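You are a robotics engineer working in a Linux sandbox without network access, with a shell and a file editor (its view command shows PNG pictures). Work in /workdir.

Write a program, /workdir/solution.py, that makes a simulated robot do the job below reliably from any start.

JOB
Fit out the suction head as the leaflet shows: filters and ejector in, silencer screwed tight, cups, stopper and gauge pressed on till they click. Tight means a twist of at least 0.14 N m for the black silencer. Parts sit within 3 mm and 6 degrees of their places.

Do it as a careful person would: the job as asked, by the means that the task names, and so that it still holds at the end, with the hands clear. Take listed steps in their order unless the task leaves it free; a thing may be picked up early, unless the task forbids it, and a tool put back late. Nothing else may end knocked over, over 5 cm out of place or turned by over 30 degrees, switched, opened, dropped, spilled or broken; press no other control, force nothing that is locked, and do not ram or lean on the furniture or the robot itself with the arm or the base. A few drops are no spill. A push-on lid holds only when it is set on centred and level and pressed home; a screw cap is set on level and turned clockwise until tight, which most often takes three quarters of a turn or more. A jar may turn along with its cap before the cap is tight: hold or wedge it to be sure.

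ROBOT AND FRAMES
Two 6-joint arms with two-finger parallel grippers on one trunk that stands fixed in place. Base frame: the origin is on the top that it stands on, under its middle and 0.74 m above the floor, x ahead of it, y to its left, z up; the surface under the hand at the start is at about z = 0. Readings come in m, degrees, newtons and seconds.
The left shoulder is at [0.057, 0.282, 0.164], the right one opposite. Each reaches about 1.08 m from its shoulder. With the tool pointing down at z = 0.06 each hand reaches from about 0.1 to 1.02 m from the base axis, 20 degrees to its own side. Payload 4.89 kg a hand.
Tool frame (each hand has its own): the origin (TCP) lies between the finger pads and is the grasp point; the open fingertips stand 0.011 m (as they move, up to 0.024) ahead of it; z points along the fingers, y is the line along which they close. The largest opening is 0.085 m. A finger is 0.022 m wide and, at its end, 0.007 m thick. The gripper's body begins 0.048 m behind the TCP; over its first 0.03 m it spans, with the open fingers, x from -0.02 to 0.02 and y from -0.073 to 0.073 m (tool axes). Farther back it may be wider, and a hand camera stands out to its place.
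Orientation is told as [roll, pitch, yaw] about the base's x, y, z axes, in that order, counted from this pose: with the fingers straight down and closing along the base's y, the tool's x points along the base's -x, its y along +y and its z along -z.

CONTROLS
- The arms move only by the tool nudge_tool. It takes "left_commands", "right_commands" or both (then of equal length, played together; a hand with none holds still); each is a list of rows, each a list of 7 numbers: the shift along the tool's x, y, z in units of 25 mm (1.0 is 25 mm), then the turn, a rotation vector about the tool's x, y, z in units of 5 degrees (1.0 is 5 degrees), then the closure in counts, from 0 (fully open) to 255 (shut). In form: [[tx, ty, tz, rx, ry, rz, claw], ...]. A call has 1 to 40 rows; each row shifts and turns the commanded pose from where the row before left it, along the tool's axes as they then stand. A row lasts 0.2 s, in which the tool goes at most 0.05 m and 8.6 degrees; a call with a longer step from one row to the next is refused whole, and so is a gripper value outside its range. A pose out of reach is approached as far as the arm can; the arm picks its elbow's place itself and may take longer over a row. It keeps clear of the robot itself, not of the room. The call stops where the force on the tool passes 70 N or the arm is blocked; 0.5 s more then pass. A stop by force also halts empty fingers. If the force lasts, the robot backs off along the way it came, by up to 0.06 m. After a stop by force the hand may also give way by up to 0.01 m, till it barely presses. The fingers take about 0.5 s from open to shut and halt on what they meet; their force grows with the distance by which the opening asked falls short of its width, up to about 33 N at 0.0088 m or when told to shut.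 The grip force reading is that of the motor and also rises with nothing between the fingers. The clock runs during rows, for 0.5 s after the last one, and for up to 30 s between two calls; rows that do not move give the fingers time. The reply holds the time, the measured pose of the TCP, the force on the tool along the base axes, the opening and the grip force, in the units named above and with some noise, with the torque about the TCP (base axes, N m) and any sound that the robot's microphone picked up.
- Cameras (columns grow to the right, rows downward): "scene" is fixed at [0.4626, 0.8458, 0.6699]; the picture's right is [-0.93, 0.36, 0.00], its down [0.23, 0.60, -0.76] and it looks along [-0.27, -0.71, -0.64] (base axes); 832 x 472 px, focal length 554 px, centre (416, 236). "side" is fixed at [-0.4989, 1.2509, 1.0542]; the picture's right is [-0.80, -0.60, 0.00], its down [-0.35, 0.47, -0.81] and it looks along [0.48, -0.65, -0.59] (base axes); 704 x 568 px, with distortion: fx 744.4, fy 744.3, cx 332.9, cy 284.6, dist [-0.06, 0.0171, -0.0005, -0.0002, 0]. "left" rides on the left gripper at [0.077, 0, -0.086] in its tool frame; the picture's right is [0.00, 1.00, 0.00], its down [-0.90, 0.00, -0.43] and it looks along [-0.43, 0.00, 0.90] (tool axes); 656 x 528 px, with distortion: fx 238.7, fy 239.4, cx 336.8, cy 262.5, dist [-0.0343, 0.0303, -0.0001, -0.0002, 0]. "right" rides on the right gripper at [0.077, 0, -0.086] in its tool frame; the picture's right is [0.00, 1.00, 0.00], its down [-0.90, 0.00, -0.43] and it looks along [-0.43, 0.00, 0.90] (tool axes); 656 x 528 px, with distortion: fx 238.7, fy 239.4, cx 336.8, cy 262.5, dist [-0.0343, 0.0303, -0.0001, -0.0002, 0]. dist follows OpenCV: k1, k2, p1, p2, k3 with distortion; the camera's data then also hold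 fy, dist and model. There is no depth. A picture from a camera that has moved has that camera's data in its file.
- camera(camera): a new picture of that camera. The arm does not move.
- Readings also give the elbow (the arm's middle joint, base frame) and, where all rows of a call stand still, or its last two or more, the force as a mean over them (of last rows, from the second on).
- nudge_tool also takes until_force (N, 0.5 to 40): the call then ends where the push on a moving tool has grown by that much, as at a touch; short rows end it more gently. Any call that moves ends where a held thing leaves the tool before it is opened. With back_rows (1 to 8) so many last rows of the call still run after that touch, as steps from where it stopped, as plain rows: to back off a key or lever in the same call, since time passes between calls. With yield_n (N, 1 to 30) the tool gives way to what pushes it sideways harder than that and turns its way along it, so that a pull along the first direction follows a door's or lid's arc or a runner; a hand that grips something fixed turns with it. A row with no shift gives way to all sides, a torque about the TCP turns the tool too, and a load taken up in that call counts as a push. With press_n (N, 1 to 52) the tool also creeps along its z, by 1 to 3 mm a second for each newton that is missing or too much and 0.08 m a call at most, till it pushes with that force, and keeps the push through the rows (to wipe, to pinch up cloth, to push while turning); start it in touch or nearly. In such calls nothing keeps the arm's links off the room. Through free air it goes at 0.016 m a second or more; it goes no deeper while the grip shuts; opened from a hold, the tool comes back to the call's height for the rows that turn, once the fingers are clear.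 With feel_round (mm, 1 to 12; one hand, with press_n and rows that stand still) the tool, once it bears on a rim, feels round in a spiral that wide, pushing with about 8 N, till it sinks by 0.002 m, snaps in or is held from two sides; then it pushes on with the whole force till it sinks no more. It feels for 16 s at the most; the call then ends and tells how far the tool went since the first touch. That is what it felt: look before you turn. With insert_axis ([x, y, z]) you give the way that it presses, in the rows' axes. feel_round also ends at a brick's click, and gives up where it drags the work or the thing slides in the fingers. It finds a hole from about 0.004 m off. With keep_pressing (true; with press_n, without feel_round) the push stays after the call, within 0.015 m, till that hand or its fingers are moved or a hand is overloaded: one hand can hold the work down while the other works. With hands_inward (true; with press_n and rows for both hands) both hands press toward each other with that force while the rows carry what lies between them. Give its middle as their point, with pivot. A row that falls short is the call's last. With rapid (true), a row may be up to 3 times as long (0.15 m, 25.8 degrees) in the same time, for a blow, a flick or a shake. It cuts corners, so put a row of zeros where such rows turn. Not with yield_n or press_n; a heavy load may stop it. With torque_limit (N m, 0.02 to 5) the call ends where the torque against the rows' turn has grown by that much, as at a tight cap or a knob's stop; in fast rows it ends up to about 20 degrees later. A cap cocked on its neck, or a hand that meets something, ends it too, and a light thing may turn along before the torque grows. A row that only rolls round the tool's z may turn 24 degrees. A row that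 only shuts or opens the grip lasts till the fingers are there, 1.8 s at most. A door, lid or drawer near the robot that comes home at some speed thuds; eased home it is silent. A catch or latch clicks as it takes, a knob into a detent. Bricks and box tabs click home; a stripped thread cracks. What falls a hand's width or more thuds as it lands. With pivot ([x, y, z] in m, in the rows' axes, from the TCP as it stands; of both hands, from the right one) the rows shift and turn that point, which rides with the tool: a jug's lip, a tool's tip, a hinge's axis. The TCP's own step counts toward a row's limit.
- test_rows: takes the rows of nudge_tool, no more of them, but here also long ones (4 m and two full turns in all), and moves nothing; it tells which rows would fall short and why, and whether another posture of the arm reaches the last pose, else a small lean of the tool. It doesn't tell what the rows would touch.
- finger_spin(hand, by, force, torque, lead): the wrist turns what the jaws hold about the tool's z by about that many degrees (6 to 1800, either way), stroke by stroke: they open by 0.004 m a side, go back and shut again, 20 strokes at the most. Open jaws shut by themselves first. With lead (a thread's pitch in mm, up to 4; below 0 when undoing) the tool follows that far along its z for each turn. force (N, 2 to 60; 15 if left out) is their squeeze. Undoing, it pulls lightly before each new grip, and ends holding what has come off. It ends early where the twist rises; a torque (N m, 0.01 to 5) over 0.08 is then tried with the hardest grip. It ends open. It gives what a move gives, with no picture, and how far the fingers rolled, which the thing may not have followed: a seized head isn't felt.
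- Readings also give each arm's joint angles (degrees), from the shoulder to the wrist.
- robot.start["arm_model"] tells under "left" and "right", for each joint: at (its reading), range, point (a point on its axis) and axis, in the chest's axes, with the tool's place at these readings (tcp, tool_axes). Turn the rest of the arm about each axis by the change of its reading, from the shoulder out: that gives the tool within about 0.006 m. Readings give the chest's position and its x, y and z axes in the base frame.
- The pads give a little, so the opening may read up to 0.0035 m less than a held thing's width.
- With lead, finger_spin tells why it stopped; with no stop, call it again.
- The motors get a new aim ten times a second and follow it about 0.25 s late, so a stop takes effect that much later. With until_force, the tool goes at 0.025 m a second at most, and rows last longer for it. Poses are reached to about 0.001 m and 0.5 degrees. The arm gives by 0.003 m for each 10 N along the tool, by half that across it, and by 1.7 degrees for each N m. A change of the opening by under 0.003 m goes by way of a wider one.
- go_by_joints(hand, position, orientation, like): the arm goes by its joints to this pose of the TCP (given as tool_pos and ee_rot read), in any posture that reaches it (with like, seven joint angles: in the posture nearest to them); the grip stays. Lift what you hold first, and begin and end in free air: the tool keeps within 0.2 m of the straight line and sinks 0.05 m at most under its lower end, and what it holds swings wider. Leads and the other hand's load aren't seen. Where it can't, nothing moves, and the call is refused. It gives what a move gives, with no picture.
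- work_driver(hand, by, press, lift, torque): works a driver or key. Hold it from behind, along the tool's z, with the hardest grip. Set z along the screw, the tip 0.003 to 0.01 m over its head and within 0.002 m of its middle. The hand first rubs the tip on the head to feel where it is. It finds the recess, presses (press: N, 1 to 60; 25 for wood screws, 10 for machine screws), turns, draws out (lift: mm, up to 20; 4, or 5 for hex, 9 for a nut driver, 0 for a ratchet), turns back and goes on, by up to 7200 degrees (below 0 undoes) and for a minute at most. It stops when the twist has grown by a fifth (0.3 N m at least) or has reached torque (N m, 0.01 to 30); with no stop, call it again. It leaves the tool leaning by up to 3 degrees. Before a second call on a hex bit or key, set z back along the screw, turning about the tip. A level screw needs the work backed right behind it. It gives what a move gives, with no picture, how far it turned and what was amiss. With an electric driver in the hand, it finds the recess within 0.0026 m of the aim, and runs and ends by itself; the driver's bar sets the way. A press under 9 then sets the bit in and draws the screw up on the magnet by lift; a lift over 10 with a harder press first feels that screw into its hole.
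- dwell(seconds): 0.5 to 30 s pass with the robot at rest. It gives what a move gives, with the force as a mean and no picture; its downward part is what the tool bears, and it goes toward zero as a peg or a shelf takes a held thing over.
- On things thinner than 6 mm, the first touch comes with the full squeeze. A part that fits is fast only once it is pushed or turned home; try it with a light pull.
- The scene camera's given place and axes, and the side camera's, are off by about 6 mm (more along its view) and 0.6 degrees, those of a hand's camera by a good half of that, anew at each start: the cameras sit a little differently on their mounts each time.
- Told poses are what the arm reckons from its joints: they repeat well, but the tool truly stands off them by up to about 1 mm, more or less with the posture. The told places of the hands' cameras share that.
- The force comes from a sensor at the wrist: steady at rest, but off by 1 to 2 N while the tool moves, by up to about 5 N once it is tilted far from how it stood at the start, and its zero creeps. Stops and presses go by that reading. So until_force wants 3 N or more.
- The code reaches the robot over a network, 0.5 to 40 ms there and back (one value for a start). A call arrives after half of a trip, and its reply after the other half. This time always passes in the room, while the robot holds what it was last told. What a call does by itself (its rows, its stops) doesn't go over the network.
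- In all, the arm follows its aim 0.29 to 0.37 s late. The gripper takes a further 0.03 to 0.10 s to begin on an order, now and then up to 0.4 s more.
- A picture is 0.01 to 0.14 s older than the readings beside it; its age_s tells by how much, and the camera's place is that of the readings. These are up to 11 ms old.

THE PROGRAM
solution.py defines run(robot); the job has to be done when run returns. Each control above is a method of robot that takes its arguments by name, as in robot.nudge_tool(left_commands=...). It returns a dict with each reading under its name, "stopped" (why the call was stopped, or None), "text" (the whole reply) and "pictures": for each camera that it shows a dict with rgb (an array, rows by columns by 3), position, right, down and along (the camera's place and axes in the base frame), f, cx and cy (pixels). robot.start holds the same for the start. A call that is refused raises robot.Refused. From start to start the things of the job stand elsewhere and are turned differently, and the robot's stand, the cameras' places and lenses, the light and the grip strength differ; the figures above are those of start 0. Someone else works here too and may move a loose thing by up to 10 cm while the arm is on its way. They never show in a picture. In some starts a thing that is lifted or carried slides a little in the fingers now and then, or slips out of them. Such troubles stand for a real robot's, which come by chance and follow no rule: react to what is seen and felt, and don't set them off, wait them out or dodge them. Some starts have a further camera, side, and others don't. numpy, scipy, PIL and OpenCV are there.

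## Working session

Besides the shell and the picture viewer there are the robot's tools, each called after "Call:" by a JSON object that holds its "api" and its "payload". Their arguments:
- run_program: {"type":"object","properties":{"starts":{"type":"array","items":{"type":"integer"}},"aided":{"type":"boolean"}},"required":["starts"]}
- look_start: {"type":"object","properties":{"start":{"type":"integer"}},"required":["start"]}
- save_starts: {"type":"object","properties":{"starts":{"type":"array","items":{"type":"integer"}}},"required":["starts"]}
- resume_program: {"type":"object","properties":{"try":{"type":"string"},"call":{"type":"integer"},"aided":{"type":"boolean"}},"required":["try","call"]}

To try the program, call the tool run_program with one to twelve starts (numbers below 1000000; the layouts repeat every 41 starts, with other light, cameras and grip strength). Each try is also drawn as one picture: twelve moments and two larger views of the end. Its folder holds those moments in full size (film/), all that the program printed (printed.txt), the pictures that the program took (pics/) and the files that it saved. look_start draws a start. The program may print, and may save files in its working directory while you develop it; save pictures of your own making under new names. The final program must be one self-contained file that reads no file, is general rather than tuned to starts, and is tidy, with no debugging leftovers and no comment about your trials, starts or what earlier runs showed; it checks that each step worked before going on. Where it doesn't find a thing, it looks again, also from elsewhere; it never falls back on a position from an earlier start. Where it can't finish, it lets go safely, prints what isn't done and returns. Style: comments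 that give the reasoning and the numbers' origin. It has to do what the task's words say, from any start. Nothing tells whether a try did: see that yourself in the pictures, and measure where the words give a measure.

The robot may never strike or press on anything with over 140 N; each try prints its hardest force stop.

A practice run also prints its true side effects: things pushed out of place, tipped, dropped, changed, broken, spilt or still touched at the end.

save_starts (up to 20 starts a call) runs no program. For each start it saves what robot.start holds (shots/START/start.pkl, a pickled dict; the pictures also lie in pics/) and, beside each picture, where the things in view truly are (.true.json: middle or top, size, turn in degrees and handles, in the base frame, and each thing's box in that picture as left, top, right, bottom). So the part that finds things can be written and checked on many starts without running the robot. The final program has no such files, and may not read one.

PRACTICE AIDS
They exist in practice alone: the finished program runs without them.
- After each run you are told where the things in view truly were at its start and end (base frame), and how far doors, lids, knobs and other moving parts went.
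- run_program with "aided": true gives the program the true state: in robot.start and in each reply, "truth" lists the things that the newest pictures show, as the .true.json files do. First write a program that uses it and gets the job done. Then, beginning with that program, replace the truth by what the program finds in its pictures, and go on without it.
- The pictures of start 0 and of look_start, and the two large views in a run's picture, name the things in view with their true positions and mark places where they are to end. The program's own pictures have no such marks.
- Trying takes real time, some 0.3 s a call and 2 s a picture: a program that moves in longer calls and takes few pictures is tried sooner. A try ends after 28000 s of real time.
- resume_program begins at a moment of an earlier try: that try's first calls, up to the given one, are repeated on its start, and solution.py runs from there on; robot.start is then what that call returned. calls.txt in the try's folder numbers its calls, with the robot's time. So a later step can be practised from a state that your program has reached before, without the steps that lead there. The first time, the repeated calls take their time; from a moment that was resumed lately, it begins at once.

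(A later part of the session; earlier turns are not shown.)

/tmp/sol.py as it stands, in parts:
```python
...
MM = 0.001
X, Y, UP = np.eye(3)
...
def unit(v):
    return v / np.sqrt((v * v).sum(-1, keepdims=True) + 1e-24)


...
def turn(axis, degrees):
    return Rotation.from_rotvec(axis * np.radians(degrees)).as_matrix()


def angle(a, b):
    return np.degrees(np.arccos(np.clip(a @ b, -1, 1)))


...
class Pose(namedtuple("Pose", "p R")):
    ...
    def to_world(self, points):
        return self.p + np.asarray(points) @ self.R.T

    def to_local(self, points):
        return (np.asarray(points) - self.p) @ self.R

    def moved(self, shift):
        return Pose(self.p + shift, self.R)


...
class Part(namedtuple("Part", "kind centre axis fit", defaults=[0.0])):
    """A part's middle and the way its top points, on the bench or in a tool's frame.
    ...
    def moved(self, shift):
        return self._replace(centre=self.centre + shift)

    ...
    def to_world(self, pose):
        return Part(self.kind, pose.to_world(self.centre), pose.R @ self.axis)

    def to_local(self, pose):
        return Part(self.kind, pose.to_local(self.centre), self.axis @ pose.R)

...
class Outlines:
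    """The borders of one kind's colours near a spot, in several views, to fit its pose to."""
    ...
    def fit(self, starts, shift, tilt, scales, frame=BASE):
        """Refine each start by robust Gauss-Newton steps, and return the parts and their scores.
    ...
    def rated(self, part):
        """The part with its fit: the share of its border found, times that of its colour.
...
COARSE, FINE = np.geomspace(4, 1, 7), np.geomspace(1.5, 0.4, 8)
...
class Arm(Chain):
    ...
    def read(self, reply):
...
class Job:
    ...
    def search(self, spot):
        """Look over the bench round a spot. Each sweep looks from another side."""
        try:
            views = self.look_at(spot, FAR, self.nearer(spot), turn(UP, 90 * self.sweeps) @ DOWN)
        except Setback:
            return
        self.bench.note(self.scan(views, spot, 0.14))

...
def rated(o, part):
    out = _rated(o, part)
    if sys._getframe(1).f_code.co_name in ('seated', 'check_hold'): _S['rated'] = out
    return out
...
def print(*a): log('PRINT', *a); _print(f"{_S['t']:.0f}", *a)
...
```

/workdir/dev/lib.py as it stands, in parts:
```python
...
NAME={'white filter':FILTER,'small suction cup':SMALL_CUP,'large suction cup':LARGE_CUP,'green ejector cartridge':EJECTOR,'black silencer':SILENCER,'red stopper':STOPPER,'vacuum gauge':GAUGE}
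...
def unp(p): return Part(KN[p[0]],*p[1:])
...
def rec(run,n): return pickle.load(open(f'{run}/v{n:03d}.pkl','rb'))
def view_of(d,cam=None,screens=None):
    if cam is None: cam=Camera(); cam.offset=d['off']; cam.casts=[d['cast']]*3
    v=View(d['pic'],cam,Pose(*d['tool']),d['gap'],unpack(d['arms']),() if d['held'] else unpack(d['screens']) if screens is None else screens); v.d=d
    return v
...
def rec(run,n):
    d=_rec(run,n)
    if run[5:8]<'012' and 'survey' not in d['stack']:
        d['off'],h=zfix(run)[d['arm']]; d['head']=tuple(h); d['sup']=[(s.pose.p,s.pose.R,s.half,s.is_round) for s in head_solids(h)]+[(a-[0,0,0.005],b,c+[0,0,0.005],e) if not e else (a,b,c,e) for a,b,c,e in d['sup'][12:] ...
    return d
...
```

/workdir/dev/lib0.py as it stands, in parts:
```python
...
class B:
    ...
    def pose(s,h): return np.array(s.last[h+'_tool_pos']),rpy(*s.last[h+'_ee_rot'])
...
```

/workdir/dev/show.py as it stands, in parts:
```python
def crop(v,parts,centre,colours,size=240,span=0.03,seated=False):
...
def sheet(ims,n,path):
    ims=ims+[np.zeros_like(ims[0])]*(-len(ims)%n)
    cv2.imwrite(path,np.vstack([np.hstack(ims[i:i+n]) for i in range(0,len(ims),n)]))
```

```bash
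cd /workdir && cat dev/lg.sh dev/layer.py dev/lib.py dev/pv.py; ls runs dev
```

```text
#!/bin/bash
# lg.sh run t0 t1 [v]: the log between two times; v adds the robot calls
awk -v a=$2 -v b=$3 '$1>=a && $1<=b' $1/log.txt | grep -v -E "SEEN|camera [0-9]" | { if [ "$4" = v ]; then grep -v "travel<"; else grep -v -E "^[0-9.]+   #"; fi; } | sed -e "s/the force on the tool changed by as much as was asked.*/TOUCH/" -e 's/stopped in row \([0-9]*\) ([a-z]* hand):/row\1/' -e 's/<fit_one//' | cut -c1-${W:-210}


# ======================= development layer (never in the final program) =======================
import pickle, sys, time, traceback
MODE = '@@MODE@@'.split()
_LOG = open('log.txt', 'w', buffering=1)
_NAME = {'white filter': FILTER, 'small suction cup': SMALL_CUP, 'large suction cup': LARGE_CUP, 'green ejector cartridge': EJECTOR,
         'black silencer': SILENCER, 'red stopper': STOPPER, 'vacuum gauge': GAUGE}
_S = dict(t=0, n=0, truth=[], cpu=time.process_time(), calls=0)
def mm(v): return '(' + ','.join(f'{x * 1000:.1f}' for x in v) + ')'
def log(*a): _LOG.write(f"{_S['t']:.1f} " + ' '.join(map(str, a)) + '\n')
def desc(p): return f"{p.kind.name} {mm(p.centre)} T{angle(p.axis, UP):.0f} h{np.degrees(np.arctan2(p.axis[1], p.axis[0])):.0f} f{p.fit:.2f}"
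def err(p):
    c = [(np.linalg.norm(p.centre - t['centre']), i) for i, t in enumerate(_S['truth'] or []) if _NAME.get(t['name']) is p.kind]
    if not c: return 'notruth'
    t = _S['truth'][min(c)[1]]
    return f"err{mm(p.centre - t['centre'])} trueT{t['tilt']}"
def pack(S): return [(x.pose.p, x.pose.R, x.half, x.is_round) for x in S]
def packp(p): return (p.kind.name, p.centre, p.axis, p.fit)
class Proxy:
    def __init__(s, r): s.r, s.start, s.Refused = r, r.start, r.Refused
    def __getattr__(s, name):
        def call(**k):
            cpu = time.process_time() - _S['cpu']
            r = getattr(s.r, name)(**k); _S['cpu'] = time.process_time(); _S['calls'] += 1
            _S['t'] = r.get('t', _S['t'])
            who = '<'.join(f.name for f in reversed(traceback.extract_stack(limit=7)[:-1]) if f.name not in ('follow', 'glide', 'wrapped', 'attempt', 'work'))
            if name == 'camera': _S['truth'], _S['pic'] = r.get('truth'), r['pictures'][k['camera']]; log(f"  #{_S['calls']} camera {_S['n']}"); return r
            if name == 'test_rows':
                if any('fall short' in x for x in r): log('  TEST', r['text'][:300].replace('\n', ' | '))
                return r
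            h = k.get('hand') or ('left' if 'left_commands' in k else 'right')
            extra = {a: b for a, b in r.items() if not a.startswith(('left_', 'right_', 'chest', 'stopped')) and 'allow a turn' not in a
                     and a not in ('text', 'pictures', 't', 'truth', 'stops so far')}
            log(f"  #{_S['calls']} {who} {h[0]} n{len(k.get(h + '_commands', []))}", {a: b for a, b in k.items() if 'commands' not in a and a not in ('hand', 'insert_axis')} or '',
                mm(r[h + '_tool_pos']), r[h + '_ee_rot'], 'F', r[h + '_wrist_force'], f"gap{r[h + '_finger_gap'] * 1000:.1f}",
                (r['stopped'] or '')[:110], extra or '', f'cpu{cpu:.1f}' if cpu > 1 else '')
            return r
        return call
def after(cls, name, fn):
    old = getattr(cls, name)
    def wrapped(*a, **k):
        out = old(*a, **k); fn(out, *a, **k); return out
    setattr(cls, name, wrapped)
def _save(view, job, arm):
    b = job.bench; stack = [f.name for f in traceback.extract_stack(limit=9) if f.name != 'wrapped']
    pickle.dump(dict(pic=_S['pic'], arm=arm.name, tool=tuple(arm.pose), gap=arm.gap, arms=pack(view.arms), screens=pack(b.screens), sup=pack(b.supports),
                     off=arm.camera.offset, cast=np.median(arm.camera.casts, 0), truth=_S['truth'], stack=stack, t=_S['t'], held=arm.held and packp(arm.held),
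                     head=arm.head and tuple(arm.head), fitted=[(k.name, p) for k, p in b.fitted]), open(f"v{_S['n']:03d}.pkl", 'wb'))
    _S['n'] += 1
after(Job, 'picture', _save)
def _surveyed(_, job):
    b = job.bench
    for a in job.arms: log('CAL', a.name, mm(a.head.p), f'{np.degrees(a.head.R[1, 0]):.2f}', mm(a.camera.offset[:3]), np.round(np.degrees(a.camera.offset[3:]), 2))
    for p in b.loose: log('SEEN', desc(p))
    pickle.dump(dict(head=tuple(b.head), screens=pack(b.screens), sup=pack(b.supports), loose=[packp(p) for p in b.loose],
                     off={a.name: a.camera.offset for a in job.arms}), open('survey.pkl', 'wb'))
    if 'survey' in MODE: raise Stuck('survey only')
after(Job, 'survey', _surveyed)
after(Job, 'candidate', lambda p, job, kind: log('CAND', desc(p)))
after(Job, 'inspect', lambda p, job, kind: log('INSP', desc(p), err(p)))
def _planned(p, b, part, arms, stubborn):
    if p is None: return log('PLAN none')
    if p.aim == 'shove': return log(f"PLAN {p.arm.name} SHOVE c{p.cost:.1f} tip{mm(p.pick.to_world([0, 0, tip_reach(SHUT)]))} by{mm(p.goal.p - p.pick.p)} tilt{angle(p.pick.R[:, 2], -UP):.0f}")
    log(f"PLAN {p.arm.name} {p.aim} cost{p.cost:.1f} lean{np.degrees(np.arctan2(p.hold.axis[0], -p.hold.axis[2])):.0f} hold{mm(p.hold.centre)} play{p.play * 1000:.0f} tilt{angle(p.pick.R[:, 2], -UP):.0f}",
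        'goal', desc(p.goal) if isinstance(p.goal, Part) else p.goal)
after(Bench, 'plan', _planned)
_hold = Job.check_hold
def check_hold(job, arm):
    was = arm.held; _hold(job, arm); now = arm.held; seen = _S.get('rated')
    if was.kind.width < 0.014:
        job.picture(arm); return log('HOLD', was.kind.name, 'was', err(was.to_world(arm.pose)), f'T{angle(was.to_world(arm.pose).axis, UP):.0f}', f'gap{arm.gap * 1000:.1f}')
    log('HOLD', now.kind.name, 'TAKEN' if now is not was else 'kept', f'f{seen.fit:.2f}', 'was', err(was.to_world(arm.pose)), f'T{angle(was.to_world(arm.pose).axis, UP):.0f}',
        'seen', err(seen).split()[0], f'T{angle(seen.axis, UP):.0f}', f'gap{arm.gap * 1000:.1f}')
Job.check_hold = check_hold
_rated = Outlines.rated
def rated(o, part):
    out = _rated(o, part)
    if sys._getframe(1).f_code.co_name in ('seated', 'check_hold'): _S['rated'] = out
    return out
Outlines.rated = rated
after(Job, 'sits', lambda ok, job, views, kind, port: log('SITS', ok, port, len(views), desc(_S['rated']), 'vs seat', mm(_S['rated'].centre - job.bench.seat(kind, port, job.active.head).centre),
      'seat', err(job.bench.seat(kind, port, job.active.head))))
def _limit(_, job, *a):
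    if _S['t'] > 1900 and 'nolimit' not in MODE and not _S.get('over'): _S['over'] = 1; raise Stuck('dev time limit')
after(Job, 'search', _limit); after(Job, 'candidate', _limit)
_print = print
def print(*a): log('PRINT', *a); _print(f"{_S['t']:.0f}", *a)
_run = run
def run(robot):
    try: _run(Proxy(robot))
    except Exception:
        log(traceback.format_exc()); raise
    log('END cpu', round(time.process_time()))
import sys,glob,pickle,time,os,re
exec(''.join(open(f).read() for f in sorted(glob.glob('/workdir/src/[a-z]_*.py'))))
exec(open('/workdir/dev/show.py').read())
NAME={'white filter':FILTER,'small suction cup':SMALL_CUP,'large suction cup':LARGE_CUP,'green ejector cartridge':EJECTOR,'black silencer':SILENCER,'red stopper':STOPPER,'vacuum gauge':GAUGE}
KN={k.name:k for k in KINDS}
def unpack(S): return [Solid(Pose(a,b),c,d) for a,b,c,d in S]
def unp(p): return Part(KN[p[0]],*p[1:])
def mm(v): return '(' + ','.join(f'{x * 1000:.1f}' for x in v) + ')'
def desc(p): return f"{p.kind.name} {mm(p.centre)} T{angle(p.axis, UP):.0f} h{np.degrees(np.arctan2(p.axis[1], p.axis[0])):.0f} f{p.fit:.2f}"
def rec(run,n): return pickle.load(open(f'{run}/v{n:03d}.pkl','rb'))
def view_of(d,cam=None,screens=None):
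    if cam is None: cam=Camera(); cam.offset=d['off']; cam.casts=[d['cast']]*3
    v=View(d['pic'],cam,Pose(*d['tool']),d['gap'],unpack(d['arms']),() if d['held'] else unpack(d['screens']) if screens is None else screens); v.d=d
    return v
def survey_views(run):
    S=pickle.load(open(run+'/survey.pkl','rb')); cams={h:Camera() for h in S['off']}; V=[]; scr=unpack(S['screens'])
    for h in cams: cams[h].offset=S['off'][h]
    for n in range(100):
        if not os.path.exists(f'{run}/v{n:03d}.pkl'): break
        d=pickle.load(open(f'{run}/v{n:03d}.pkl','rb'))
        if 'survey' not in d['stack']: break
        V.append(view_of(d,cams[d['arm']],scr))
    T=list({(t['name'],tuple(t['centre'])):t for v in V for t in v.d['truth'] or [] if t['name'] in NAME}.values())
    return S,V,T
def report(parts,T,tol=3.5,fmin=0.3):
    out=[]; used=set(); good=[]
    for t in T:
        c=[(np.linalg.norm(p.centre-t['centre']),i) for i,p in enumerate(parts) if p.kind is NAME[t['name']]]
        if not c or min(c)[0]>0.02: out.append(f"MISSED {NAME[t['name']].name} {t['centre']} T{t['tilt']}"); continue
        i=min(c)[1]; used.add(i); p=parts[i]; e=(p.centre-t['centre'])*1000
        if np.linalg.norm(e)>tol or p.fit<fmin or abs(angle(p.axis,UP)-t['tilt'])>9: out.append(f"{p.kind.name[:5]} {e[0]:.0f},{e[1]:.0f},{e[2]:.0f} f{p.fit:.2f} T{angle(p.axis,UP):.0f}/{t['tilt']}")
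        else: good.append([*e,p.fit])
    out+=[f"FALSE {p.kind.name[:5]} {np.round(p.centre*1000).astype(int)} f{p.fit:.2f}" for i,p in enumerate(parts) if i not in used and p.fit>0.25]
    g=np.array(good).reshape(-1,4)
    return (f"{len(g)} ok mean {np.round(g.mean(0),1)}; " if len(g) else '')+'; '.join(out)
def draw(im,v,solids,col):
    for s in solids:
        half=s.corner
        if s.is_round: lines=[s.pose.to_world(ring(half[0],17,half[2]))]
        else:
            C=grid([-1,1],[-1,1],[-1,1]); lines=[s.pose.to_world((a+(b-a)*np.linspace(0,1,30)[:,None])*half) for a in C for b in C if (a!=b).sum()==1 and (b>=a).all()]
        for P in lines:
            P=P[P[:,2]>-0.003]
            if len(P)>1: cv2.polylines(im,[np.clip(v.project(P)*16,-30000,30000).astype(np.int32)],False,col,1,cv2.LINE_AA,4)
_ZFIX={}
def zfix(run):
    "runs before 012 were calibrated on older bore heights: calibrate them again"
    if run not in _ZFIX:
        S,V,T=_survey_views(run); _ZFIX[run]={}
        for arm in ('left','right'):
            C=[v for v in V if v.d['arm']==arm and 'calibrate' in v.d['stack']]; h=calibrate(C[0].camera,C,Pose(*S['head'])); _ZFIX[run][arm]=(C[0].camera.offset,h)
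    return _ZFIX[run]
_rec,_survey_views=rec,survey_views
def rec(run,n):
    d=_rec(run,n)
    if run[5:8]<'012' and 'survey' not in d['stack']:
        d['off'],h=zfix(run)[d['arm']]; d['head']=tuple(h); d['sup']=[(s.pose.p,s.pose.R,s.half,s.is_round) for s in head_solids(h)]+[(a-[0,0,0.005],b,c+[0,0,0.005],e) if not e else (a,b,c,e) for a,b,c,e in d['sup'][12:]]
    return d
def survey_views(run):
    S,V,T=_survey_views(run)
    if run[5:8]<'012':
        for v in V: v.camera.offset=zfix(run)[v.d['arm']][0]
        for v in V: v.aim(unpack(S['screens']))
    return S,V,T
"pv.py run:x:y:z ...: the nearest pictures of a point from different sides"
exec(open('/workdir/dev/lib.py').read())
ims=[]; N=int(os.environ.get('N',4)); span=float(os.environ.get('S',0.07))
for a in sys.argv[1:]:
    run,x,y,z,*rng=a.split(':'); c=np.array([x,y,z],float)/1000; L=[]
    for n in range(*(map(int,rng) if rng else (0,120))):
        if not os.path.exists(f'runs/{run}/v{n:03d}.pkl'): break
        d=rec('runs/'+run,n); p=np.array(d['pic']['position'])
        if not d['held'] and unit(c-p)@d['pic']['along']>0.6: L.append((np.linalg.norm(c-p),n,unit(c-p)))
    took=[]
    for dist,n,way in sorted(L,key=lambda l:l[0]):
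        if len(took)<N and all(angle(way,w)>22 for _,w in took):
            v=view_of(rec('runs/'+run,n))
            if v.sees(c[None])[0]>0.5: took.append((n,way)); ims.append(crop(v,[],c,[],size=280,span=span))
    ims+=[np.zeros((280,280,3),np.uint8)]*(N-len(took)); print(a,[n for n,_ in took])
sheet(ims,N,'/tmp/a.png')
dev:
at.py
build.sh
closeups.py
crops.py
e1.py
e2.py
e3.py
e4.py
e5.py
e6.py
e7.py
ed.py
idx.py
kin0.py
layer.py
lg.sh
lib.py
lib0.py
lib1.py
list.py
mont.py
ov.py
ovh.py
pv.py
raw.py
sheet.py
show.py
t1.py
t2.py
t3.py
t4.py
t_all.py
t_bias.py
t_clamp.py
t_close.py
t_head.py
t_hold.py
t_hold2.py
t_lie.py
t_mem.py
t_parts.py
t_plan.py
t_poses.py
t_prof.py
t_profile.py
t_rand.py
t_static.py
t_survey.py
t_tray.py
vis0.py

runs:
003_start0
004_start0
005_start0
006_start0
007_start11
007_start12
007_start15
007_start3
007_start4
007_start9
008_start0
009_start0
009_start6
010_start0
011_start0
011_start6
012_start0
012_start11
012_start15
012_start3
012_start6
012_start9
013_start12
013_start15
013_start17
013_start3
013_start4
013_start8
013_start9
014_start15
015_start15
016_start10
016_start12
016_start15
016_start17
016_start20
016_start26
016_start3
```

```bash
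cd /workdir && W=200 dev/lg.sh runs/016_start17 1195 1330 v
```

```text
1195.0   #766 slide<do_steps r n7  (372.8,-307.9,127.8) [1.1, 43.0, 105.7] F [0.4, -1.1, 1.0] gap15.9   
1199.4 HOLD stopper kept f0.90 was err(-0.5,0.2,0.1) trueT117 T115 seen err(-0.7,0.8,0.3) T120 gap15.9
1201.4   #770 slide<set_down r n6  (410.7,-159.8,58.3) [-0.1, -20.1, 0.2] F [-0.5, -0.1, 1.4] gap15.9   
1203.3   #771 feel<set_down<do_steps r n6 {'until_force': 3} (410.8,-160.0,39.7) [-0.1, -20.1, 0.2] F [-0.4, -0.4, 1.3] gap15.9   
1205.8   #772 feel<set_down<do_steps r n10 {'until_force': 3} (411.0,-159.8,29.3) [-0.1, -20.1, 0.2] F [-0.3, -0.1, 1.6] gap15.9 row10 TOUCH
1206.9   #773 set_fingers<let_go<set_down r n1  (411.0,-159.8,29.2) [-0.1, -20.1, 0.2] F [-0.6, -0.1, 1.2] gap22.3   
1209.0   #774 slide<let_go<set_down r n7  (411.2,-159.6,128.5) [-0.1, -20.1, 0.2] F [-0.8, 0.2, 1.0] gap22.3   
1209.0 CAND stopper (420.0,-160.0,17.2) T115 h0 f1.00
1212.4 INSP stopper (416.0,-157.7,7.8) T90 h-3 f0.80 err(0.0,1.3,-0.2) trueT90
1212.4 PLAN right turn cost1.2 lean-90 hold(5.5,0.0,21.5) play14 tilt0 goal stopper (420.0,-160.0,7.8) T90 h45 f0.00
1219.1   #783 feel<descend<grip r n11 {'until_force': 5} (422.2,-158.2,29.4) [0.0, -0.2, -3.2] F [-0.9, 0.0, 1.4] gap29.6   
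1220.2   #784 set_fingers<grip<do_steps r n1  (422.1,-158.2,29.3) [0.0, -0.2, -3.2] F [-1.0, 0.0, 1.4] gap15.9   
1222.2   #785 slide<do_steps r n7  (421.4,-158.1,129.2) [0.0, 0.1, -3.7] F [-1.2, 0.2, 0.4] gap15.9   
1224.8 HOLD stopper kept f0.75 was err(-0.6,-0.2,-0.4) trueT90 T90 seen err(0.3,2.1,-1.5) T90 gap15.9
1226.8   #789 slide<set_down r n6  (424.2,-155.8,54.5) [0.1, -0.5, 45.0] F [-0.7, 0.2, 1.1] gap15.9   
1228.7   #790 feel<set_down<do_steps r n6 {'until_force': 3} (424.7,-155.1,34.8) [-0.3, -0.2, 45.0] F [-0.6, -0.1, 1.1] gap15.9   
1230.7   #791 feel<set_down<do_steps r n9 {'until_force': 3} (423.9,-155.5,29.0) [0.4, -0.1, 45.0] F [-0.6, 0.0, 1.0] gap15.9 row7 TOUCH
1231.8   #792 set_fingers<let_go<set_down r n1  (423.9,-155.5,29.1) [0.4, -0.1, 45.0] F [-0.7, 0.2, 1.1] gap22.9   
1234.1   #793 slide<let_go<set_down r n8  (424.0,-155.4,129.1) [0.4, -0.1, 45.0] F [-1.1, 0.2, 0.4] gap22.9   
1234.1 CAND stopper (420.0,-160.0,7.8) T90 h45 f1.00
1237.2 INSP stopper (419.2,-158.6,7.8) T90 h44 f0.76 err(-0.8,0.4,-0.2) trueT90
1237.2 PLAN right turn cost7.4 lean60 hold(-0.8,0.0,24.2) play14 tilt30 goal stopper (420.0,-160.0,13.0) T0 h0 f0.00
1258.1   #802 feel<descend<grip r n11 {'until_force': 5} (427.8,-149.3,28.2) [0.2, -30.0, -136.3] F [-0.9, -0.3, 0.8] gap29.9   
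1259.2   #803 set_fingers<grip<do_steps r n1  (427.8,-149.4,28.2) [-0.3, -29.7, -136.1] F [-0.7, -0.1, 0.8] gap15.7   
1261.5   #804 slide<do_steps r n8  (428.3,-149.5,128.5) [0.2, -30.0, -136.3] F [-0.7, -0.3, 0.4] gap15.7   
1267.8 HOLD stopper TAKEN f0.79 was err(-1.5,-4.8,-0.1) trueT0 T0 seen err(-2.1,-5.9,-6.2) T22 gap15.7
1270.5   #808 slide<set_down r n9  (423.1,-148.0,64.0) [-0.1, 38.1, 74.9] F [-0.3, -0.4, 1.0] gap15.7   
1272.4   #809 feel<set_down<do_steps r n6 {'until_force': 3} (423.3,-146.7,44.1) [0.2, 37.8, 75.0] F [0.0, -0.8, 0.4] gap15.7   
1274.9   #810 feel<set_down<do_steps r n9 {'until_force': 3} (423.5,-147.6,32.5) [-0.1, 38.2, 74.9] F [-0.3, -0.8, 0.9] gap15.7   
1276.2   #811 set_fingers<let_go<set_down r n1  (423.5,-147.6,32.5) [-0.1, 38.2, 74.9] F [-0.1, -1.0, 1.1] gap22.3   
1278.5   #812 slide<let_go<set_down r n8  (423.6,-148.3,138.2) [-0.1, 38.3, 74.9] F [-0.2, -0.7, 0.6] gap22.3   
1278.5 CAND stopper (420.0,-160.0,13.0) T0 h0 f1.00
1291.3 CAND stopper (410.5,-188.7,13.0) T180 h0 f0.86
1298.0 INSP stopper (411.1,-188.5,13.0) T180 h-39 f0.84 err(0.1,0.5,0.0) trueT180
1298.0 PLAN right turn cost5.3 lean-135 hold(-3.1,0.0,17.6) play14 tilt45 goal stopper (420.0,-160.0,17.2) T115 h0 f0.00
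1309.9   #833 feel<descend<grip r n12 {'until_force': 5} (418.2,-181.5,27.0) [0.3, 45.2, 45.0] F [-0.7, -1.0, 0.8] gap29.6   
1311.0   #834 set_fingers<grip<do_steps r n1  (418.2,-181.5,26.9) [0.3, 45.2, 45.5] F [-0.5, -0.8, 0.8] gap15.7   
1313.4   #835 slide<do_steps r n8  (417.9,-181.3,127.7) [0.0, 44.9, 44.8] F [-0.7, -0.6, 0.0] gap15.7   
1316.5 HOLD stopper kept f0.78 was err(0.6,-1.1,0.5) trueT115 T115 seen err(0.1,0.1,0.4) T122 gap15.7
1318.6   #839 slide<set_down r n6  (411.6,-159.9,57.1) [0.2, -19.9, -0.1] F [-0.9, -0.1, 1.2] gap15.7   
1320.5   #840 feel<set_down<do_steps r n6 {'until_force': 3} (411.8,-159.8,37.7) [0.2, -19.4, -0.1] F [-0.7, -0.2, 1.5] gap15.7   
1322.9   #841 feel<set_down<do_steps r n9 {'until_force': 3} (411.7,-159.8,27.9) [-0.3, -20.0, 0.1] F [-0.5, -0.2, 2.3] gap15.7 row9 TOUCH
1324.2   #842 set_fingers<let_go<set_down r n1  (411.7,-159.8,27.8) [-0.3, -19.9, 0.1] F [-0.5, -0.2, 1.7] gap22.3   
1326.3   #843 slide<let_go<set_down r n7  (412.0,-159.8,127.4) [-0.3, -20.0, 0.1] F [-0.5, 0.0, 0.8] gap22.3   
1326.3 CAND stopper (420.0,-160.0,17.2) T115 h0 f1.00
```

```bash
cd /workdir && cat dev/show.py dev/t_hold2.py; grep -h HOLD runs/016_*/log.txt | grep -v "was err" | head; grep HOLD runs/01[3-6]_*/log.txt | grep TAKEN | cut -c1-200
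```

```text
def crop(v,parts,centre,colours,size=240,span=0.03,seated=False):
    "picture round centre with the outline points (red) and each part's silhouette"
    c=v.project(centre); r=span/v.grain(centre); k=size/(2*r)
    M=np.array([[k,0,size/2-k*c[0]],[0,k,size/2-k*c[1]]])
    im=cv2.warpAffine(np.clip(v.rgb[...,::-1]*(130/np.exp(np.median(v.logs()[...,1]-v.light))),0,255).astype(np.uint8),M,(size,size),flags=cv2.INTER_CUBIC)
    px=(grid(np.arange(size),np.arange(size))[:,::-1]-M[:,2])/k; rays=v.rays(px)
    for p,col in zip(parts,[(0,255,0),(255,255,0),(255,0,255)]):
        if p is None: continue
        for face in p.kind.faces(seated).values():
            m=(face.miss(p.centre[None],p.axis[None],v.pose.p[None],rays)[0]<0).reshape(size,size).astype(np.uint8)
            im[(m-cv2.erode(m,np.ones((3,3),np.uint8)))>0]=col
    for colour in colours:
        rays,_=v.outline(colour)
        for q in v.project(v.pose.p+rays)*k+M[:,2]:
            if 0<=q[0]<size and 0<=q[1]<size: cv2.circle(im,tuple(q.astype(int)),1,(0,0,255),-1)
    return im
def sheet(ims,n,path):
    ims=ims+[np.zeros_like(ims[0])]*(-len(ims)%n)
    cv2.imwrite(path,np.vstack([np.hstack(ims[i:i+n]) for i in range(0,len(ims),n)]))
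"in-hand check on plain edges, from the true hold and from disturbed ones"
exec(open('dev/lib.py').read())
def any_outline(self,colour):
    pixels,normals=self.edges(); pixels,normals=np.vstack([pixels,pixels]),np.vstack([normals,-normals])
    return np.float32([self.rays(pixels),self.rays(pixels+normals)])
rng=np.random.default_rng(0)
for run in sys.argv[1:]:
  for n in range(20,112):
    if not os.path.exists(f'{run}/v{n:03d}.pkl'): break
    d=rec(run,n)
    if 'check_hold' in d['stack']:
        v=view_of(d); tool=v.tool; held=unp(d['held']).to_world(tool); k=held.kind
        t=min([t for t in d['truth'] if NAME.get(t['name']) is k],key=lambda t:np.linalg.norm(t['centre']-held.centre))
        out=[]
        for mode in ('colour','any'):
            if mode=='any': v.outline=any_outline.__get__(v)
            o=Outlines(k,[v],held.centre,12*MM)
            if len(o.grain)<3: out.append('no lines'); continue
            for h in (held,Part(k,held.centre+5*MM*UP,turn(tool.R[:,1],8)@held.axis)):
                kept,ks=o.fit([h],np.array([0.4,0.4,0.4])*MM,(1,1),FINE,tool)
                starts=[Part(k,h.centre-drop*UP,turn(tool.R[:,1],lean)@h.axis) for drop in (0,5*MM) for lean in (0,-12,12)]
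                P,s=o.fit(starts,np.array([1,0.3,2])*MM,(10,1),np.r_[COARSE[3:],FINE],tool); p=P[s.argmax()]
                out.append(f"{s.max()/ks[0]:.1f} {np.round((p.centre-held.centre)/MM).astype(int)} {angle(p.axis,held.axis):.0f}d")
        print(run[-1],n,k.name[:5],' | '.join(out))
runs/016_start17/log.txt:1267.8 HOLD stopper TAKEN f0.79 was err(-1.5,-4.8,-0.1) trueT0 T0 seen err(-2.1,-5.9,-6.2) T22 gap15.7
runs/016_start17/log.txt:1356.1 HOLD stopper TAKEN f0.83 was err(-0.2,-0.4,-3.2) trueT90 T90 seen err(0.3,2.0,-0.2) T91 gap15.9
runs/016_start17/log.txt:1391.3 HOLD stopper TAKEN f0.81 was err(0.1,-0.1,0.1) trueT1 T0 seen err(-2.1,-6.8,-7.9) T23 gap15.7
runs/016_start17/log.txt:1423.6 HOLD stopper TAKEN f0.64 was err(-0.0,-0.8,-1.6) trueT0 T0 seen err(-2.0,-6.8,-8.0) T23 gap15.9
```

```bash
cd /workdir && W=200 dev/lg.sh runs/016_start17 1326 1500
```

```text
1326.3 CAND stopper (420.0,-160.0,17.2) T115 h0 f1.00
1333.8 INSP stopper (416.4,-156.2,7.8) T90 h0 f0.85 err(-0.6,0.8,-0.2) trueT90
1333.8 PLAN right turn cost1.2 lean-90 hold(5.5,0.0,21.5) play14 tilt0 goal stopper (440.0,-140.0,7.8) T90 h45 f0.00
1356.1 HOLD stopper TAKEN f0.83 was err(-0.2,-0.4,-3.2) trueT90 T90 seen err(0.3,2.0,-0.2) T91 gap15.9
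1365.4 CAND stopper (440.0,-140.0,7.8) T90 h45 f1.00
1368.8 INSP stopper (438.3,-138.8,7.8) T90 h44 f0.85 err(-0.7,1.2,-0.2) trueT90
1368.8 PLAN right turn cost7.5 lean60 hold(-0.8,0.0,24.2) play14 tilt30 goal stopper (440.0,-140.0,13.0) T0 h0 f0.00
1391.3 HOLD stopper TAKEN f0.81 was err(0.1,-0.1,0.1) trueT1 T0 seen err(-2.1,-6.8,-7.9) T23 gap15.7
1401.7 CAND stopper (440.0,-140.0,13.0) T0 h0 f1.00
1406.8 INSP stopper (437.0,-153.8,7.8) T90 h-103 f0.77 err(0.0,1.2,-0.2) trueT90
1406.8 PLAN right turn cost7.2 lean60 hold(-0.8,0.0,24.2) play14 tilt30 goal stopper (440.0,-140.0,13.0) T0 h0 f0.00
1423.6 HOLD stopper TAKEN f0.64 was err(-0.0,-0.8,-1.6) trueT0 T0 seen err(-2.0,-6.8,-8.0) T23 gap15.9
1434.2 CAND stopper (440.0,-140.0,13.0) T0 h0 f1.00
1445.2 CAND stopper (427.1,-178.1,13.0) T180 h-91 f0.75
1452.6 INSP stopper (427.7,-177.5,13.0) T180 h37 f0.90 err(-0.3,0.5,0.0) trueT180
1452.6 PLAN right turn cost5.8 lean135 hold(3.1,0.0,17.6) play14 tilt45 goal stopper (420.0,-140.0,17.2) T115 h0 f0.00
1472.4 HOLD stopper kept f0.76 was err(0.4,-0.2,0.7) trueT115 T115 seen err(-1.6,0.9,-2.6) T117 gap15.9
1481.9 CAND stopper (420.0,-140.0,17.2) T115 h0 f1.00
1489.3 INSP stopper (413.7,-134.9,7.8) T90 h-12 f0.84 err(-0.3,1.1,-0.2) trueT90
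1489.3 PLAN right turn cost1.2 lean-90 hold(5.5,0.0,21.5) play14 tilt0 goal stopper (420.0,-140.0,7.8) T90 h45 f0.00
```

```bash
cd /workdir && export OMP_NUM_THREADS=1 && cat > dev/t_hold3.py <<'EOF'
"the in-hand check on all saved hold pictures: scores and fits of the kept and the free pose"
exec(open('dev/lib.py').read())
ims=[]
for run in sys.argv[1:]:
  for n in range(20,400):
    if not os.path.exists(f'{run}/v{n:03d}.pkl'): break
    d=rec(run,n)
    if 'check_hold' in d['stack'] and unp(d['held']).kind.width>0.014:
        v=view_of(d); tool=v.tool; held=unp(d['held']).to_world(tool); k=held.kind
        if os.environ.get('K') and not k.name.startswith(os.environ['K']): continue
        o=Outlines(k,[v],held.centre,12*MM)
        starts=[Part(k,held.centre-drop*UP,turn(tool.R[:,1],lean)@held.axis) for drop in (0,5*MM) for lean in (0,-15,15)]
        P,s=o.fit(starts,np.array([1,0.3,2])*MM,(10,1),np.r_[COARSE[3:],FINE],tool); p=o.rated(P[s.argmax()])
        kept,ks=o.fit([held],0.4*MM,1,FINE,tool); kept=o.rated(kept[0]); h=unp(d['held'])
        print(run[5:],n,k.name[:5],f"lean{np.degrees(np.arctan2(h.axis[0],-h.axis[2])):.0f} ratio {s.max()/ks[0]:.2f} ({s.max():.0f}) fit {p.fit:.2f}/{kept.fit:.2f} {np.round(p.to_local(tool).centre/MM-h.centre/MM).astype(int)} {angle(p.axis,held.axis):.0f}d")
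        if s.max()/ks[0]>1.1: ims.append(crop(v,[held,p],held.centre,list(k.pieces),size=300,span=0.03))
if ims: sheet(ims[:16],4,'/tmp/a.png')
EOF
K=stop python3 dev/t_hold3.py runs/016_* runs/013_*
```

```text
016_start10 105 stopp lean0 ratio 1.01 (60) fit 0.81/0.84 [-2  1  0] 1d
016_start12 97 stopp lean-0 ratio 1.05 (59) fit 0.66/0.63 [-2  1  0] 2d
016_start15 102 stopp lean0 ratio 1.04 (65) fit 0.93/0.83 [-1  1  0] 3d
016_start17 200 stopp lean-135 ratio 1.04 (68) fit 0.90/0.91 [0 1 0] 5d
016_start17 203 stopp lean-90 ratio 1.07 (80) fit 0.75/0.63 [-2  1  1] 0d
016_start17 206 stopp lean60 ratio 2.38 (49) fit 0.79/0.28 [-5  0  4] 22d
016_start17 213 stopp lean-135 ratio 1.07 (59) fit 0.78/0.83 [1 1 0] 7d
016_start17 216 stopp lean-90 ratio 2.71 (86) fit 0.83/0.29 [-2  1 -3] 1d
016_start17 219 stopp lean60 ratio 1.36 (51) fit 0.81/0.41 [-3  0 10] 23d
016_start17 222 stopp lean60 ratio 1.26 (48) fit 0.64/0.43 [-2  0  9] 23d
016_start17 229 stopp lean135 ratio 1.11 (89) fit 0.76/0.71 [-3 -1  2] 2d
016_start17 232 stopp lean-90 ratio 1.02 (86) fit 0.72/0.72 [-2  1  0] 1d
016_start17 235 stopp lean-45 ratio nan (0) fit 0.00/0.00 [0 0 0] 0d
016_start17 238 stopp lean0 ratio 0.99 (62) fit 0.74/0.75 [-1  1  1] 1d
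016_start20 143 stopp lean-0 ratio 0.99 (57) fit 0.83/0.83 [ 1 -1  1] 0d
016_start26 96 stopp lean15 ratio 1.01 (57) fit 0.90/0.86 [-2  0  3] 5d
016_start3 213 stopp lean15 ratio 1.03 (67) fit 0.81/0.72 [-1  1  4] 4d
013_start12 99 stopp lean0 ratio 1.04 (54) fit 0.69/0.66 [-2  0 -1] 1d
013_start4 170 stopp lean0 ratio 1.00 (55) fit 0.69/0.66 [ 0 -1 -1] 1d
013_start8 105 stopp lean0 ratio 1.03 (71) fit 0.95/0.94 [-2  0  0] 1d
013_start9 202 stopp lean-0 ratio 1.03 (54) fit 0.89/0.81 [0 0 0] 2d/workdir/dev/t_hold3.py:15: RuntimeWarning: invalid value encountered in scalar divide
  print(run[5:],n,k.name[:5],f"lean{np.degrees(np.arctan2(h.axis[0],-h.axis[2])):.0f} ratio {s.max()/ks[0]:.2f} ({s.max():.0f}) fit {p.fit:.2f}/{kept.fit:.2f} {np.round(p.to_local(tool).centre/MM-h.centre/MM).astype(int)} {angle(p.axis,held.axis):.0f}d")
/workdir/dev/t_hold3.py:16: RuntimeWarning: invalid value encountered in scalar divide
  if s.max()/ks[0]>1.1: ims.append(crop(v,[held,p],held.centre,list(k.pieces),size=300,span=0.03))
```

View /tmp/a.png

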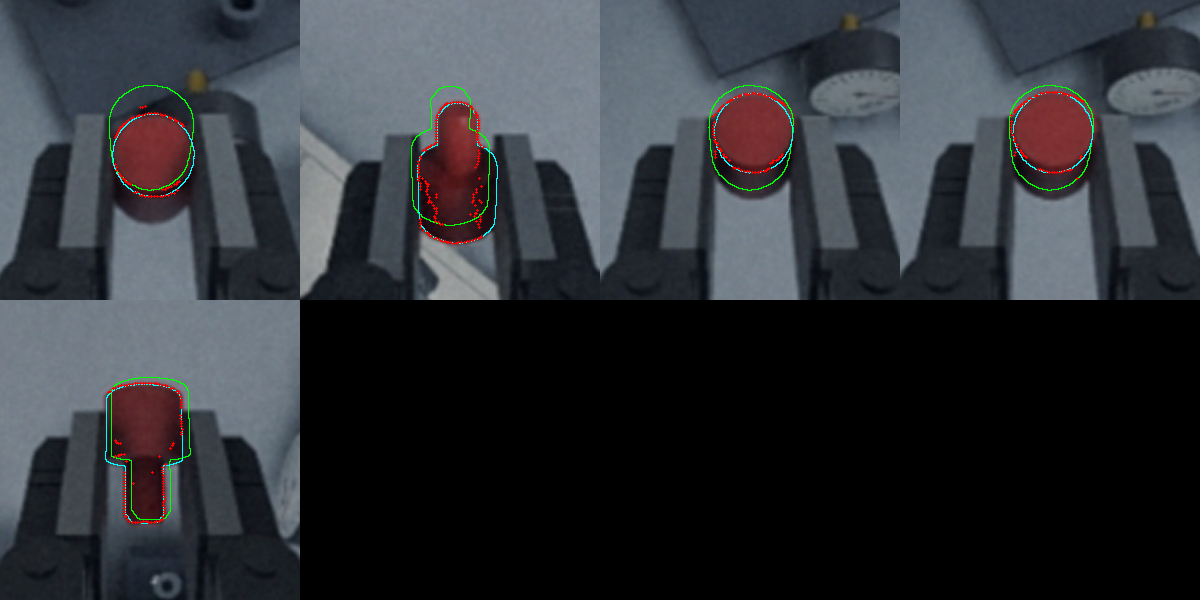

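```bash
cd /workdir && export OMP_NUM_THREADS=1 && cat > dev/t_hold4.py <<'EOF'
"the in-hand check on all saved hold pictures, also from a hold that is wrong by 4 mm"
exec(open('dev/lib.py').read())
rng=np.random.default_rng(0)
def check(held,v,tool):
    k=held.kind; o=Outlines(k,[v],held.centre,12*MM)
    if len(o.grain)<10: return held,'none'
    best,bs,name=held,o.fit([held],0.4*MM,1,FINE,tool)[1][0],'kept'
    for nm,leans,tilt in (('slid',(0,),1),('turned',(0,-15,15),(10,1))):
        starts=[Part(k,held.centre+d,turn(tool.R[:,1],lean)@held.axis) for d in np.array([(0,0,0),(0,0,5),(4,0,0),(-4,0,0)])*MM@tool.R.T for lean in leans]
        P,s=o.fit(starts,np.array([1,0.3,float(os.environ.get('Z',1))])*MM,tilt,np.r_[COARSE[3:],FINE],tool); p=o.rated(P[s.argmax()])
        if p.fit>0.45 and s.max()>1.15*bs and (nm=='slid' or abs(p.axis@unit(p.centre-v.pose.p))<0.9): best,bs,name=p,s.max(),nm
    return best,name
R={}
for run in sys.argv[1:]:
  for n in range(20,400):
    if not os.path.exists(f'{run}/v{n:03d}.pkl'): break
    d=rec(run,n)
    if 'check_hold' in d['stack'] and unp(d['held']).kind.width>0.014:
        v=view_of(d); tool=v.tool; held=unp(d['held']).to_world(tool); k=held.kind; h=unp(d['held'])
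        t=min([t for t in d['truth'] if NAME.get(t['name']) is k],key=lambda t:np.linalg.norm(t['centre']-held.centre))
        def lat(p):
            e=p.centre-t['centre']; return np.linalg.norm(e-(e@held.axis)*held.axis)/MM
        out=[]; bad=False
        for sh in ((0,0,0),(0,0,-4),(4,0,0),(-4,0,0)):
            h0=held.moved(tool.R@sh*MM); p,name=check(h0,v,tool)
            q=p.to_local(tool); p=Part(k,q.centre*[1,0,1],unit(q.axis*[1,0,1])).to_world(tool)
            out.append(f"{name} {lat(h0):.1f}>{lat(p):.1f} {angle(p.axis,held.axis):.0f}d"); R.setdefault(sh,[]).append((lat(h0),lat(p),angle(p.axis,held.axis)))
            bad|=lat(p)>2.5 or angle(p.axis,held.axis)>4 or (not any(sh) and name!='kept')
        if bad: print(run[5:],n,k.name[:5],f"lean{np.degrees(np.arctan2(h.axis[0],-h.axis[2])):.0f}",' | '.join(out))
for sh,r in R.items(): r=np.array(r); print(sh,len(r),np.round(r.mean(0),2),np.round(np.percentile(r,95,axis=0),2))
EOF
python3 dev/t_hold4.py runs/016_* runs/013_* 2>&1 | tail -50
```

```text
016_start3 194 large lean-0 kept 0.8>0.8 0d | kept 0.8>0.8 0d | kept 3.3>3.3 0d | kept 4.7>4.7 0d
016_start3 209 silen lean0 kept 0.5>0.5 0d | kept 0.5>0.5 0d | kept 4.3>4.3 0d | kept 3.8>3.8 0d
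016_start3 213 stopp lean15 kept 1.0>1.0 0d | slid 1.7>1.0 1d | kept 3.7>3.7 0d | slid 4.3>1.0 0d
016_start3 217 gauge lean0 kept 0.7>0.7 0d | kept 0.7>0.7 0d | kept 4.7>4.7 0d | kept 3.4>3.4 0d
013_start12 60 small lean-0 kept 0.3>0.3 0d | kept 0.3>0.3 0d | kept 4.0>4.0 0d | kept 4.0>4.0 0d
013_start12 64 small lean0 kept 0.2>0.2 0d | kept 0.2>0.2 0d | kept 4.0>4.0 0d | kept 4.0>4.0 0d
013_start12 68 large lean-15 kept 0.7>0.7 0d | kept 0.7>0.7 0d | kept 3.4>3.4 0d | kept 4.4>4.4 0d
013_start12 72 large lean-30 kept 0.4>0.4 0d | kept 2.4>2.4 0d | kept 3.9>3.9 0d | kept 3.0>3.0 0d
013_start12 76 large lean-0 kept 1.2>1.2 0d | kept 1.2>1.2 0d | kept 4.3>4.3 0d | kept 4.1>4.1 0d
013_start12 84 large lean1 kept 1.0>1.0 0d | slid 0.9>0.7 1d | kept 5.0>5.0 0d | kept 3.0>3.0 0d
013_start12 95 silen lean0 kept 0.5>0.5 0d | kept 0.5>0.5 0d | kept 3.5>3.5 0d | kept 4.5>4.5 0d
013_start12 99 stopp lean0 kept 1.5>1.5 0d | kept 1.5>1.5 0d | slid 5.5>0.7 1d | kept 2.6>2.6 0d
013_start17 180 small lean0 kept 0.9>0.9 0d | kept 0.9>0.9 0d | kept 4.3>4.3 0d | kept 3.9>3.9 0d
013_start17 184 small lean0 kept 1.0>1.0 0d | kept 1.0>1.0 0d | slid 4.5>1.3 0d | kept 3.7>3.7 0d
013_start17 192 large lean0 kept 1.3>1.3 0d | slid 1.3>1.4 1d | kept 3.0>3.0 0d | kept 5.1>5.1 0d
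013_start17 196 large lean0 kept 0.7>0.7 0d | slid 0.7>0.9 0d | kept 3.6>3.6 0d | kept 4.4>4.4 0d
013_start17 200 large lean-15 kept 1.6>1.6 0d | slid 0.7>1.3 0d | kept 2.4>2.4 0d | kept 5.4>5.4 0d
013_start17 213 silen lean-30 kept 1.3>1.3 0d | kept 3.3>3.3 0d | slid 4.8>1.8 0d | kept 2.2>2.2 0d
013_start17 216 silen lean-0 kept 1.3>1.3 0d | kept 1.3>1.3 0d | kept 5.1>5.1 0d | kept 3.1>3.1 0d
013_start4 137 small lean0 kept 0.5>0.5 0d | kept 0.5>0.5 0d | kept 3.8>3.8 0d | kept 4.3>4.3 0d
013_start4 141 small lean45 kept 0.9>0.9 0d | slid 3.7>0.6 0d | slid 2.0>0.7 0d | kept 3.7>3.7 0d
013_start4 145 large lean-60 none 0.2>0.2 0d | none 3.7>3.7 0d | none 2.2>2.2 0d | none 1.8>1.8 0d
013_start4 149 large lean-15 kept 0.8>0.8 0d | slid 0.3>1.1 0d | kept 3.1>3.1 0d | kept 4.6>4.6 0d
013_start4 153 large lean-0 kept 0.1>0.1 0d | slid 0.1>0.7 0d | kept 4.1>4.1 0d | kept 3.9>3.9 0d
013_start4 157 large lean-15 kept 1.5>1.5 0d | slid 2.5>0.8 0d | slid 5.2>0.8 0d | kept 2.6>2.6 0d
013_start4 166 silen lean-0 kept 1.6>1.6 0d | kept 1.6>1.6 0d | kept 2.4>2.4 0d | kept 5.6>5.6 0d
013_start4 170 stopp lean0 kept 0.7>0.7 0d | kept 0.7>0.7 0d | slid 3.5>1.0 1d | kept 4.6>4.6 0d
013_start4 222 gauge lean-15 kept 1.9>1.9 0d | kept 2.8>2.8 0d | kept 5.6>5.6 0d | kept 2.5>2.5 0d
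013_start8 72 small lean0 kept 0.6>0.6 0d | kept 0.6>0.6 0d | kept 4.4>4.4 0d | kept 3.6>3.6 0d
013_start8 76 small lean0 kept 0.3>0.3 0d | kept 0.3>0.3 0d | kept 3.8>3.8 0d | kept 4.2>4.2 0d
013_start8 80 large lean0 kept 0.5>0.5 0d | kept 0.5>0.5 0d | kept 3.6>3.6 0d | kept 4.4>4.4 0d
013_start8 84 large lean-0 kept 0.3>0.3 0d | kept 0.3>0.3 0d | kept 4.2>4.2 0d | kept 3.8>3.8 0d
013_start8 88 large lean-30 kept 0.3>0.3 0d | slid 2.1>1.9 1d | kept 3.6>3.6 0d | kept 3.4>3.4 0d
013_start8 92 large lean0 kept 0.8>0.8 0d | slid 0.8>0.9 1d | kept 3.3>3.3 0d | kept 4.8>4.8 0d
013_start8 105 stopp lean0 kept 0.2>0.2 0d | slid 0.2>1.9 0d | slid 3.8>1.7 1d | kept 4.2>4.2 0d
013_start8 109 gauge lean-30 kept 0.3>0.3 0d | kept 2.1>2.1 0d | slid 3.6>1.9 1d | kept 3.3>3.3 0d
013_start9 163 small lean-60 none 0.4>0.4 0d | none 3.2>3.2 0d | none 1.7>1.7 0d | none 2.3>2.3 0d
013_start9 167 small lean-15 kept 0.3>0.3 0d | kept 1.1>1.1 0d | kept 3.9>3.9 0d | kept 3.9>3.9 0d
013_start9 171 large lean-60 none 0.5>0.5 0d | none 3.9>3.9 0d | none 2.4>2.4 0d | none 1.6>1.6 0d
013_start9 175 large lean0 kept 0.6>0.6 0d | kept 0.6>0.6 0d | kept 3.4>3.4 0d | kept 4.6>4.6 0d
013_start9 179 large lean0 kept 1.0>1.0 0d | kept 1.0>1.0 0d | kept 3.2>3.2 0d | slid 4.9>0.8 0d
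013_start9 183 large lean-15 kept 0.6>0.6 0d | kept 0.7>0.7 0d | kept 3.4>3.4 0d | kept 4.3>4.3 0d
013_start9 195 silen lean-45 kept 1.3>1.3 0d | kept 4.1>4.1 0d | kept 4.1>4.1 0d | kept 1.6>1.6 0d
013_start9 198 silen lean0 kept 2.5>2.5 0d | kept 2.5>2.5 0d | kept 1.5>1.5 0d | kept 6.5>6.5 0d
013_start9 202 stopp lean-0 kept 3.0>3.0 0d | slid 3.0>3.8 1d | slid 1.0>3.5 1d | kept 7.0>7.0 0d
013_start9 206 gauge lean0 kept 1.5>1.5 0d | slid 1.5>3.4 1d | slid 2.7>3.3 1d | kept 5.4>5.4 0d
(0, 0, 0) 121 [0.89 0.87 0.  ] [1.92 1.87 0.  ]
(0, 0, -4) 121 [1.33 1.24 0.17] [3.69 3.41 0.89]
(4, 0, 0) 121 [3.53 2.97 0.17] [5.09 4.95 0.99]
(-4, 0, 0) 121 [3.87 3.56 0.11] [5.45 5.42 0.31]
```

```bash
cd /workdir && export OMP_NUM_THREADS=1 && python3 dev/t_hold4.py runs/016_start17 2>&1 | grep stopp; grep -h "HOLD" runs/016_*/log.txt runs/013_*/log.txt | python3 -c "
import sys,re
import numpy as np
for l in sys.stdin:
    m=re.search(r'was err\(([^)]*)\) trueT(\d+) T(\d+)',l)
    if m:
        e=np.array(m[1].split(','),float)
        if np.linalg.norm(e)>2.5 or abs(int(m[2])-int(m[3]))>4: print(l[:150].strip())
"
```

```text
016_start17 200 stopp lean-135 kept 0.2>0.2 0d | slid 2.7>0.2 2d | slid 3.0>0.3 2d | kept 2.7>2.7 0d
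016_start17 206 stopp lean60 kept 5.0>5.0 0d | kept 1.6>1.6 0d | kept 7.0>7.0 0d | kept 3.0>3.0 0d
016_start17 216 stopp lean-90 slid 3.2>0.8 0d | kept 0.8>0.8 0d | slid 3.2>0.8 0d | kept 3.2>3.2 0d
016_start17 219 stopp lean60 kept 0.1>0.1 0d | kept 3.4>3.4 0d | kept 2.1>2.1 0d | kept 2.0>2.0 0d
016_start17 222 stopp lean60 kept 0.8>0.8 0d | kept 2.7>2.7 0d | kept 2.8>2.8 0d | kept 1.2>1.2 0d
016_start17 235 stopp lean-45 none 2.3>2.3 0d | none 0.5>0.5 0d | none 0.5>0.5 0d | none 5.2>5.2 0d
016_start17 238 stopp lean0 kept 0.9>0.9 0d | slid 0.9>2.1 1d | slid 3.6>1.8 1d | kept 4.6>4.6 0d
305.0 HOLD filter was err(0.7,0.2,-0.2) trueT5 T0 gap12.3
1267.8 HOLD stopper TAKEN f0.79 was err(-1.5,-4.8,-0.1) trueT0 T0 seen err(-2.1,-5.9,-6.2) T22 gap15.7
1356.1 HOLD stopper TAKEN f0.83 was err(-0.2,-0.4,-3.2) trueT90 T90 seen err(0.3,2.0,-0.2) T91 gap15.9
202.4 HOLD filter was err(0.1,0.9,-0.2) trueT6 T0 gap12.0
230.2 HOLD filter was err(1.3,2.2,0.2) trueT1 T0 gap12.4
953.9 HOLD large cup kept f0.90 was err(0.2,-1.0,-2.5) trueT0 T0 seen err(0.3,-0.5,-0.1) T1 gap33.1
1105.4 HOLD silencer kept f0.94 was err(1.8,1.7,-0.4) trueT0 T0 seen err(1.8,1.5,0.6) T1 gap28.8
1216.5 HOLD stopper kept f0.89 was err(2.2,2.1,-0.3) trueT0 T0 seen err(2.4,2.3,-0.6) T2 gap16.1
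```

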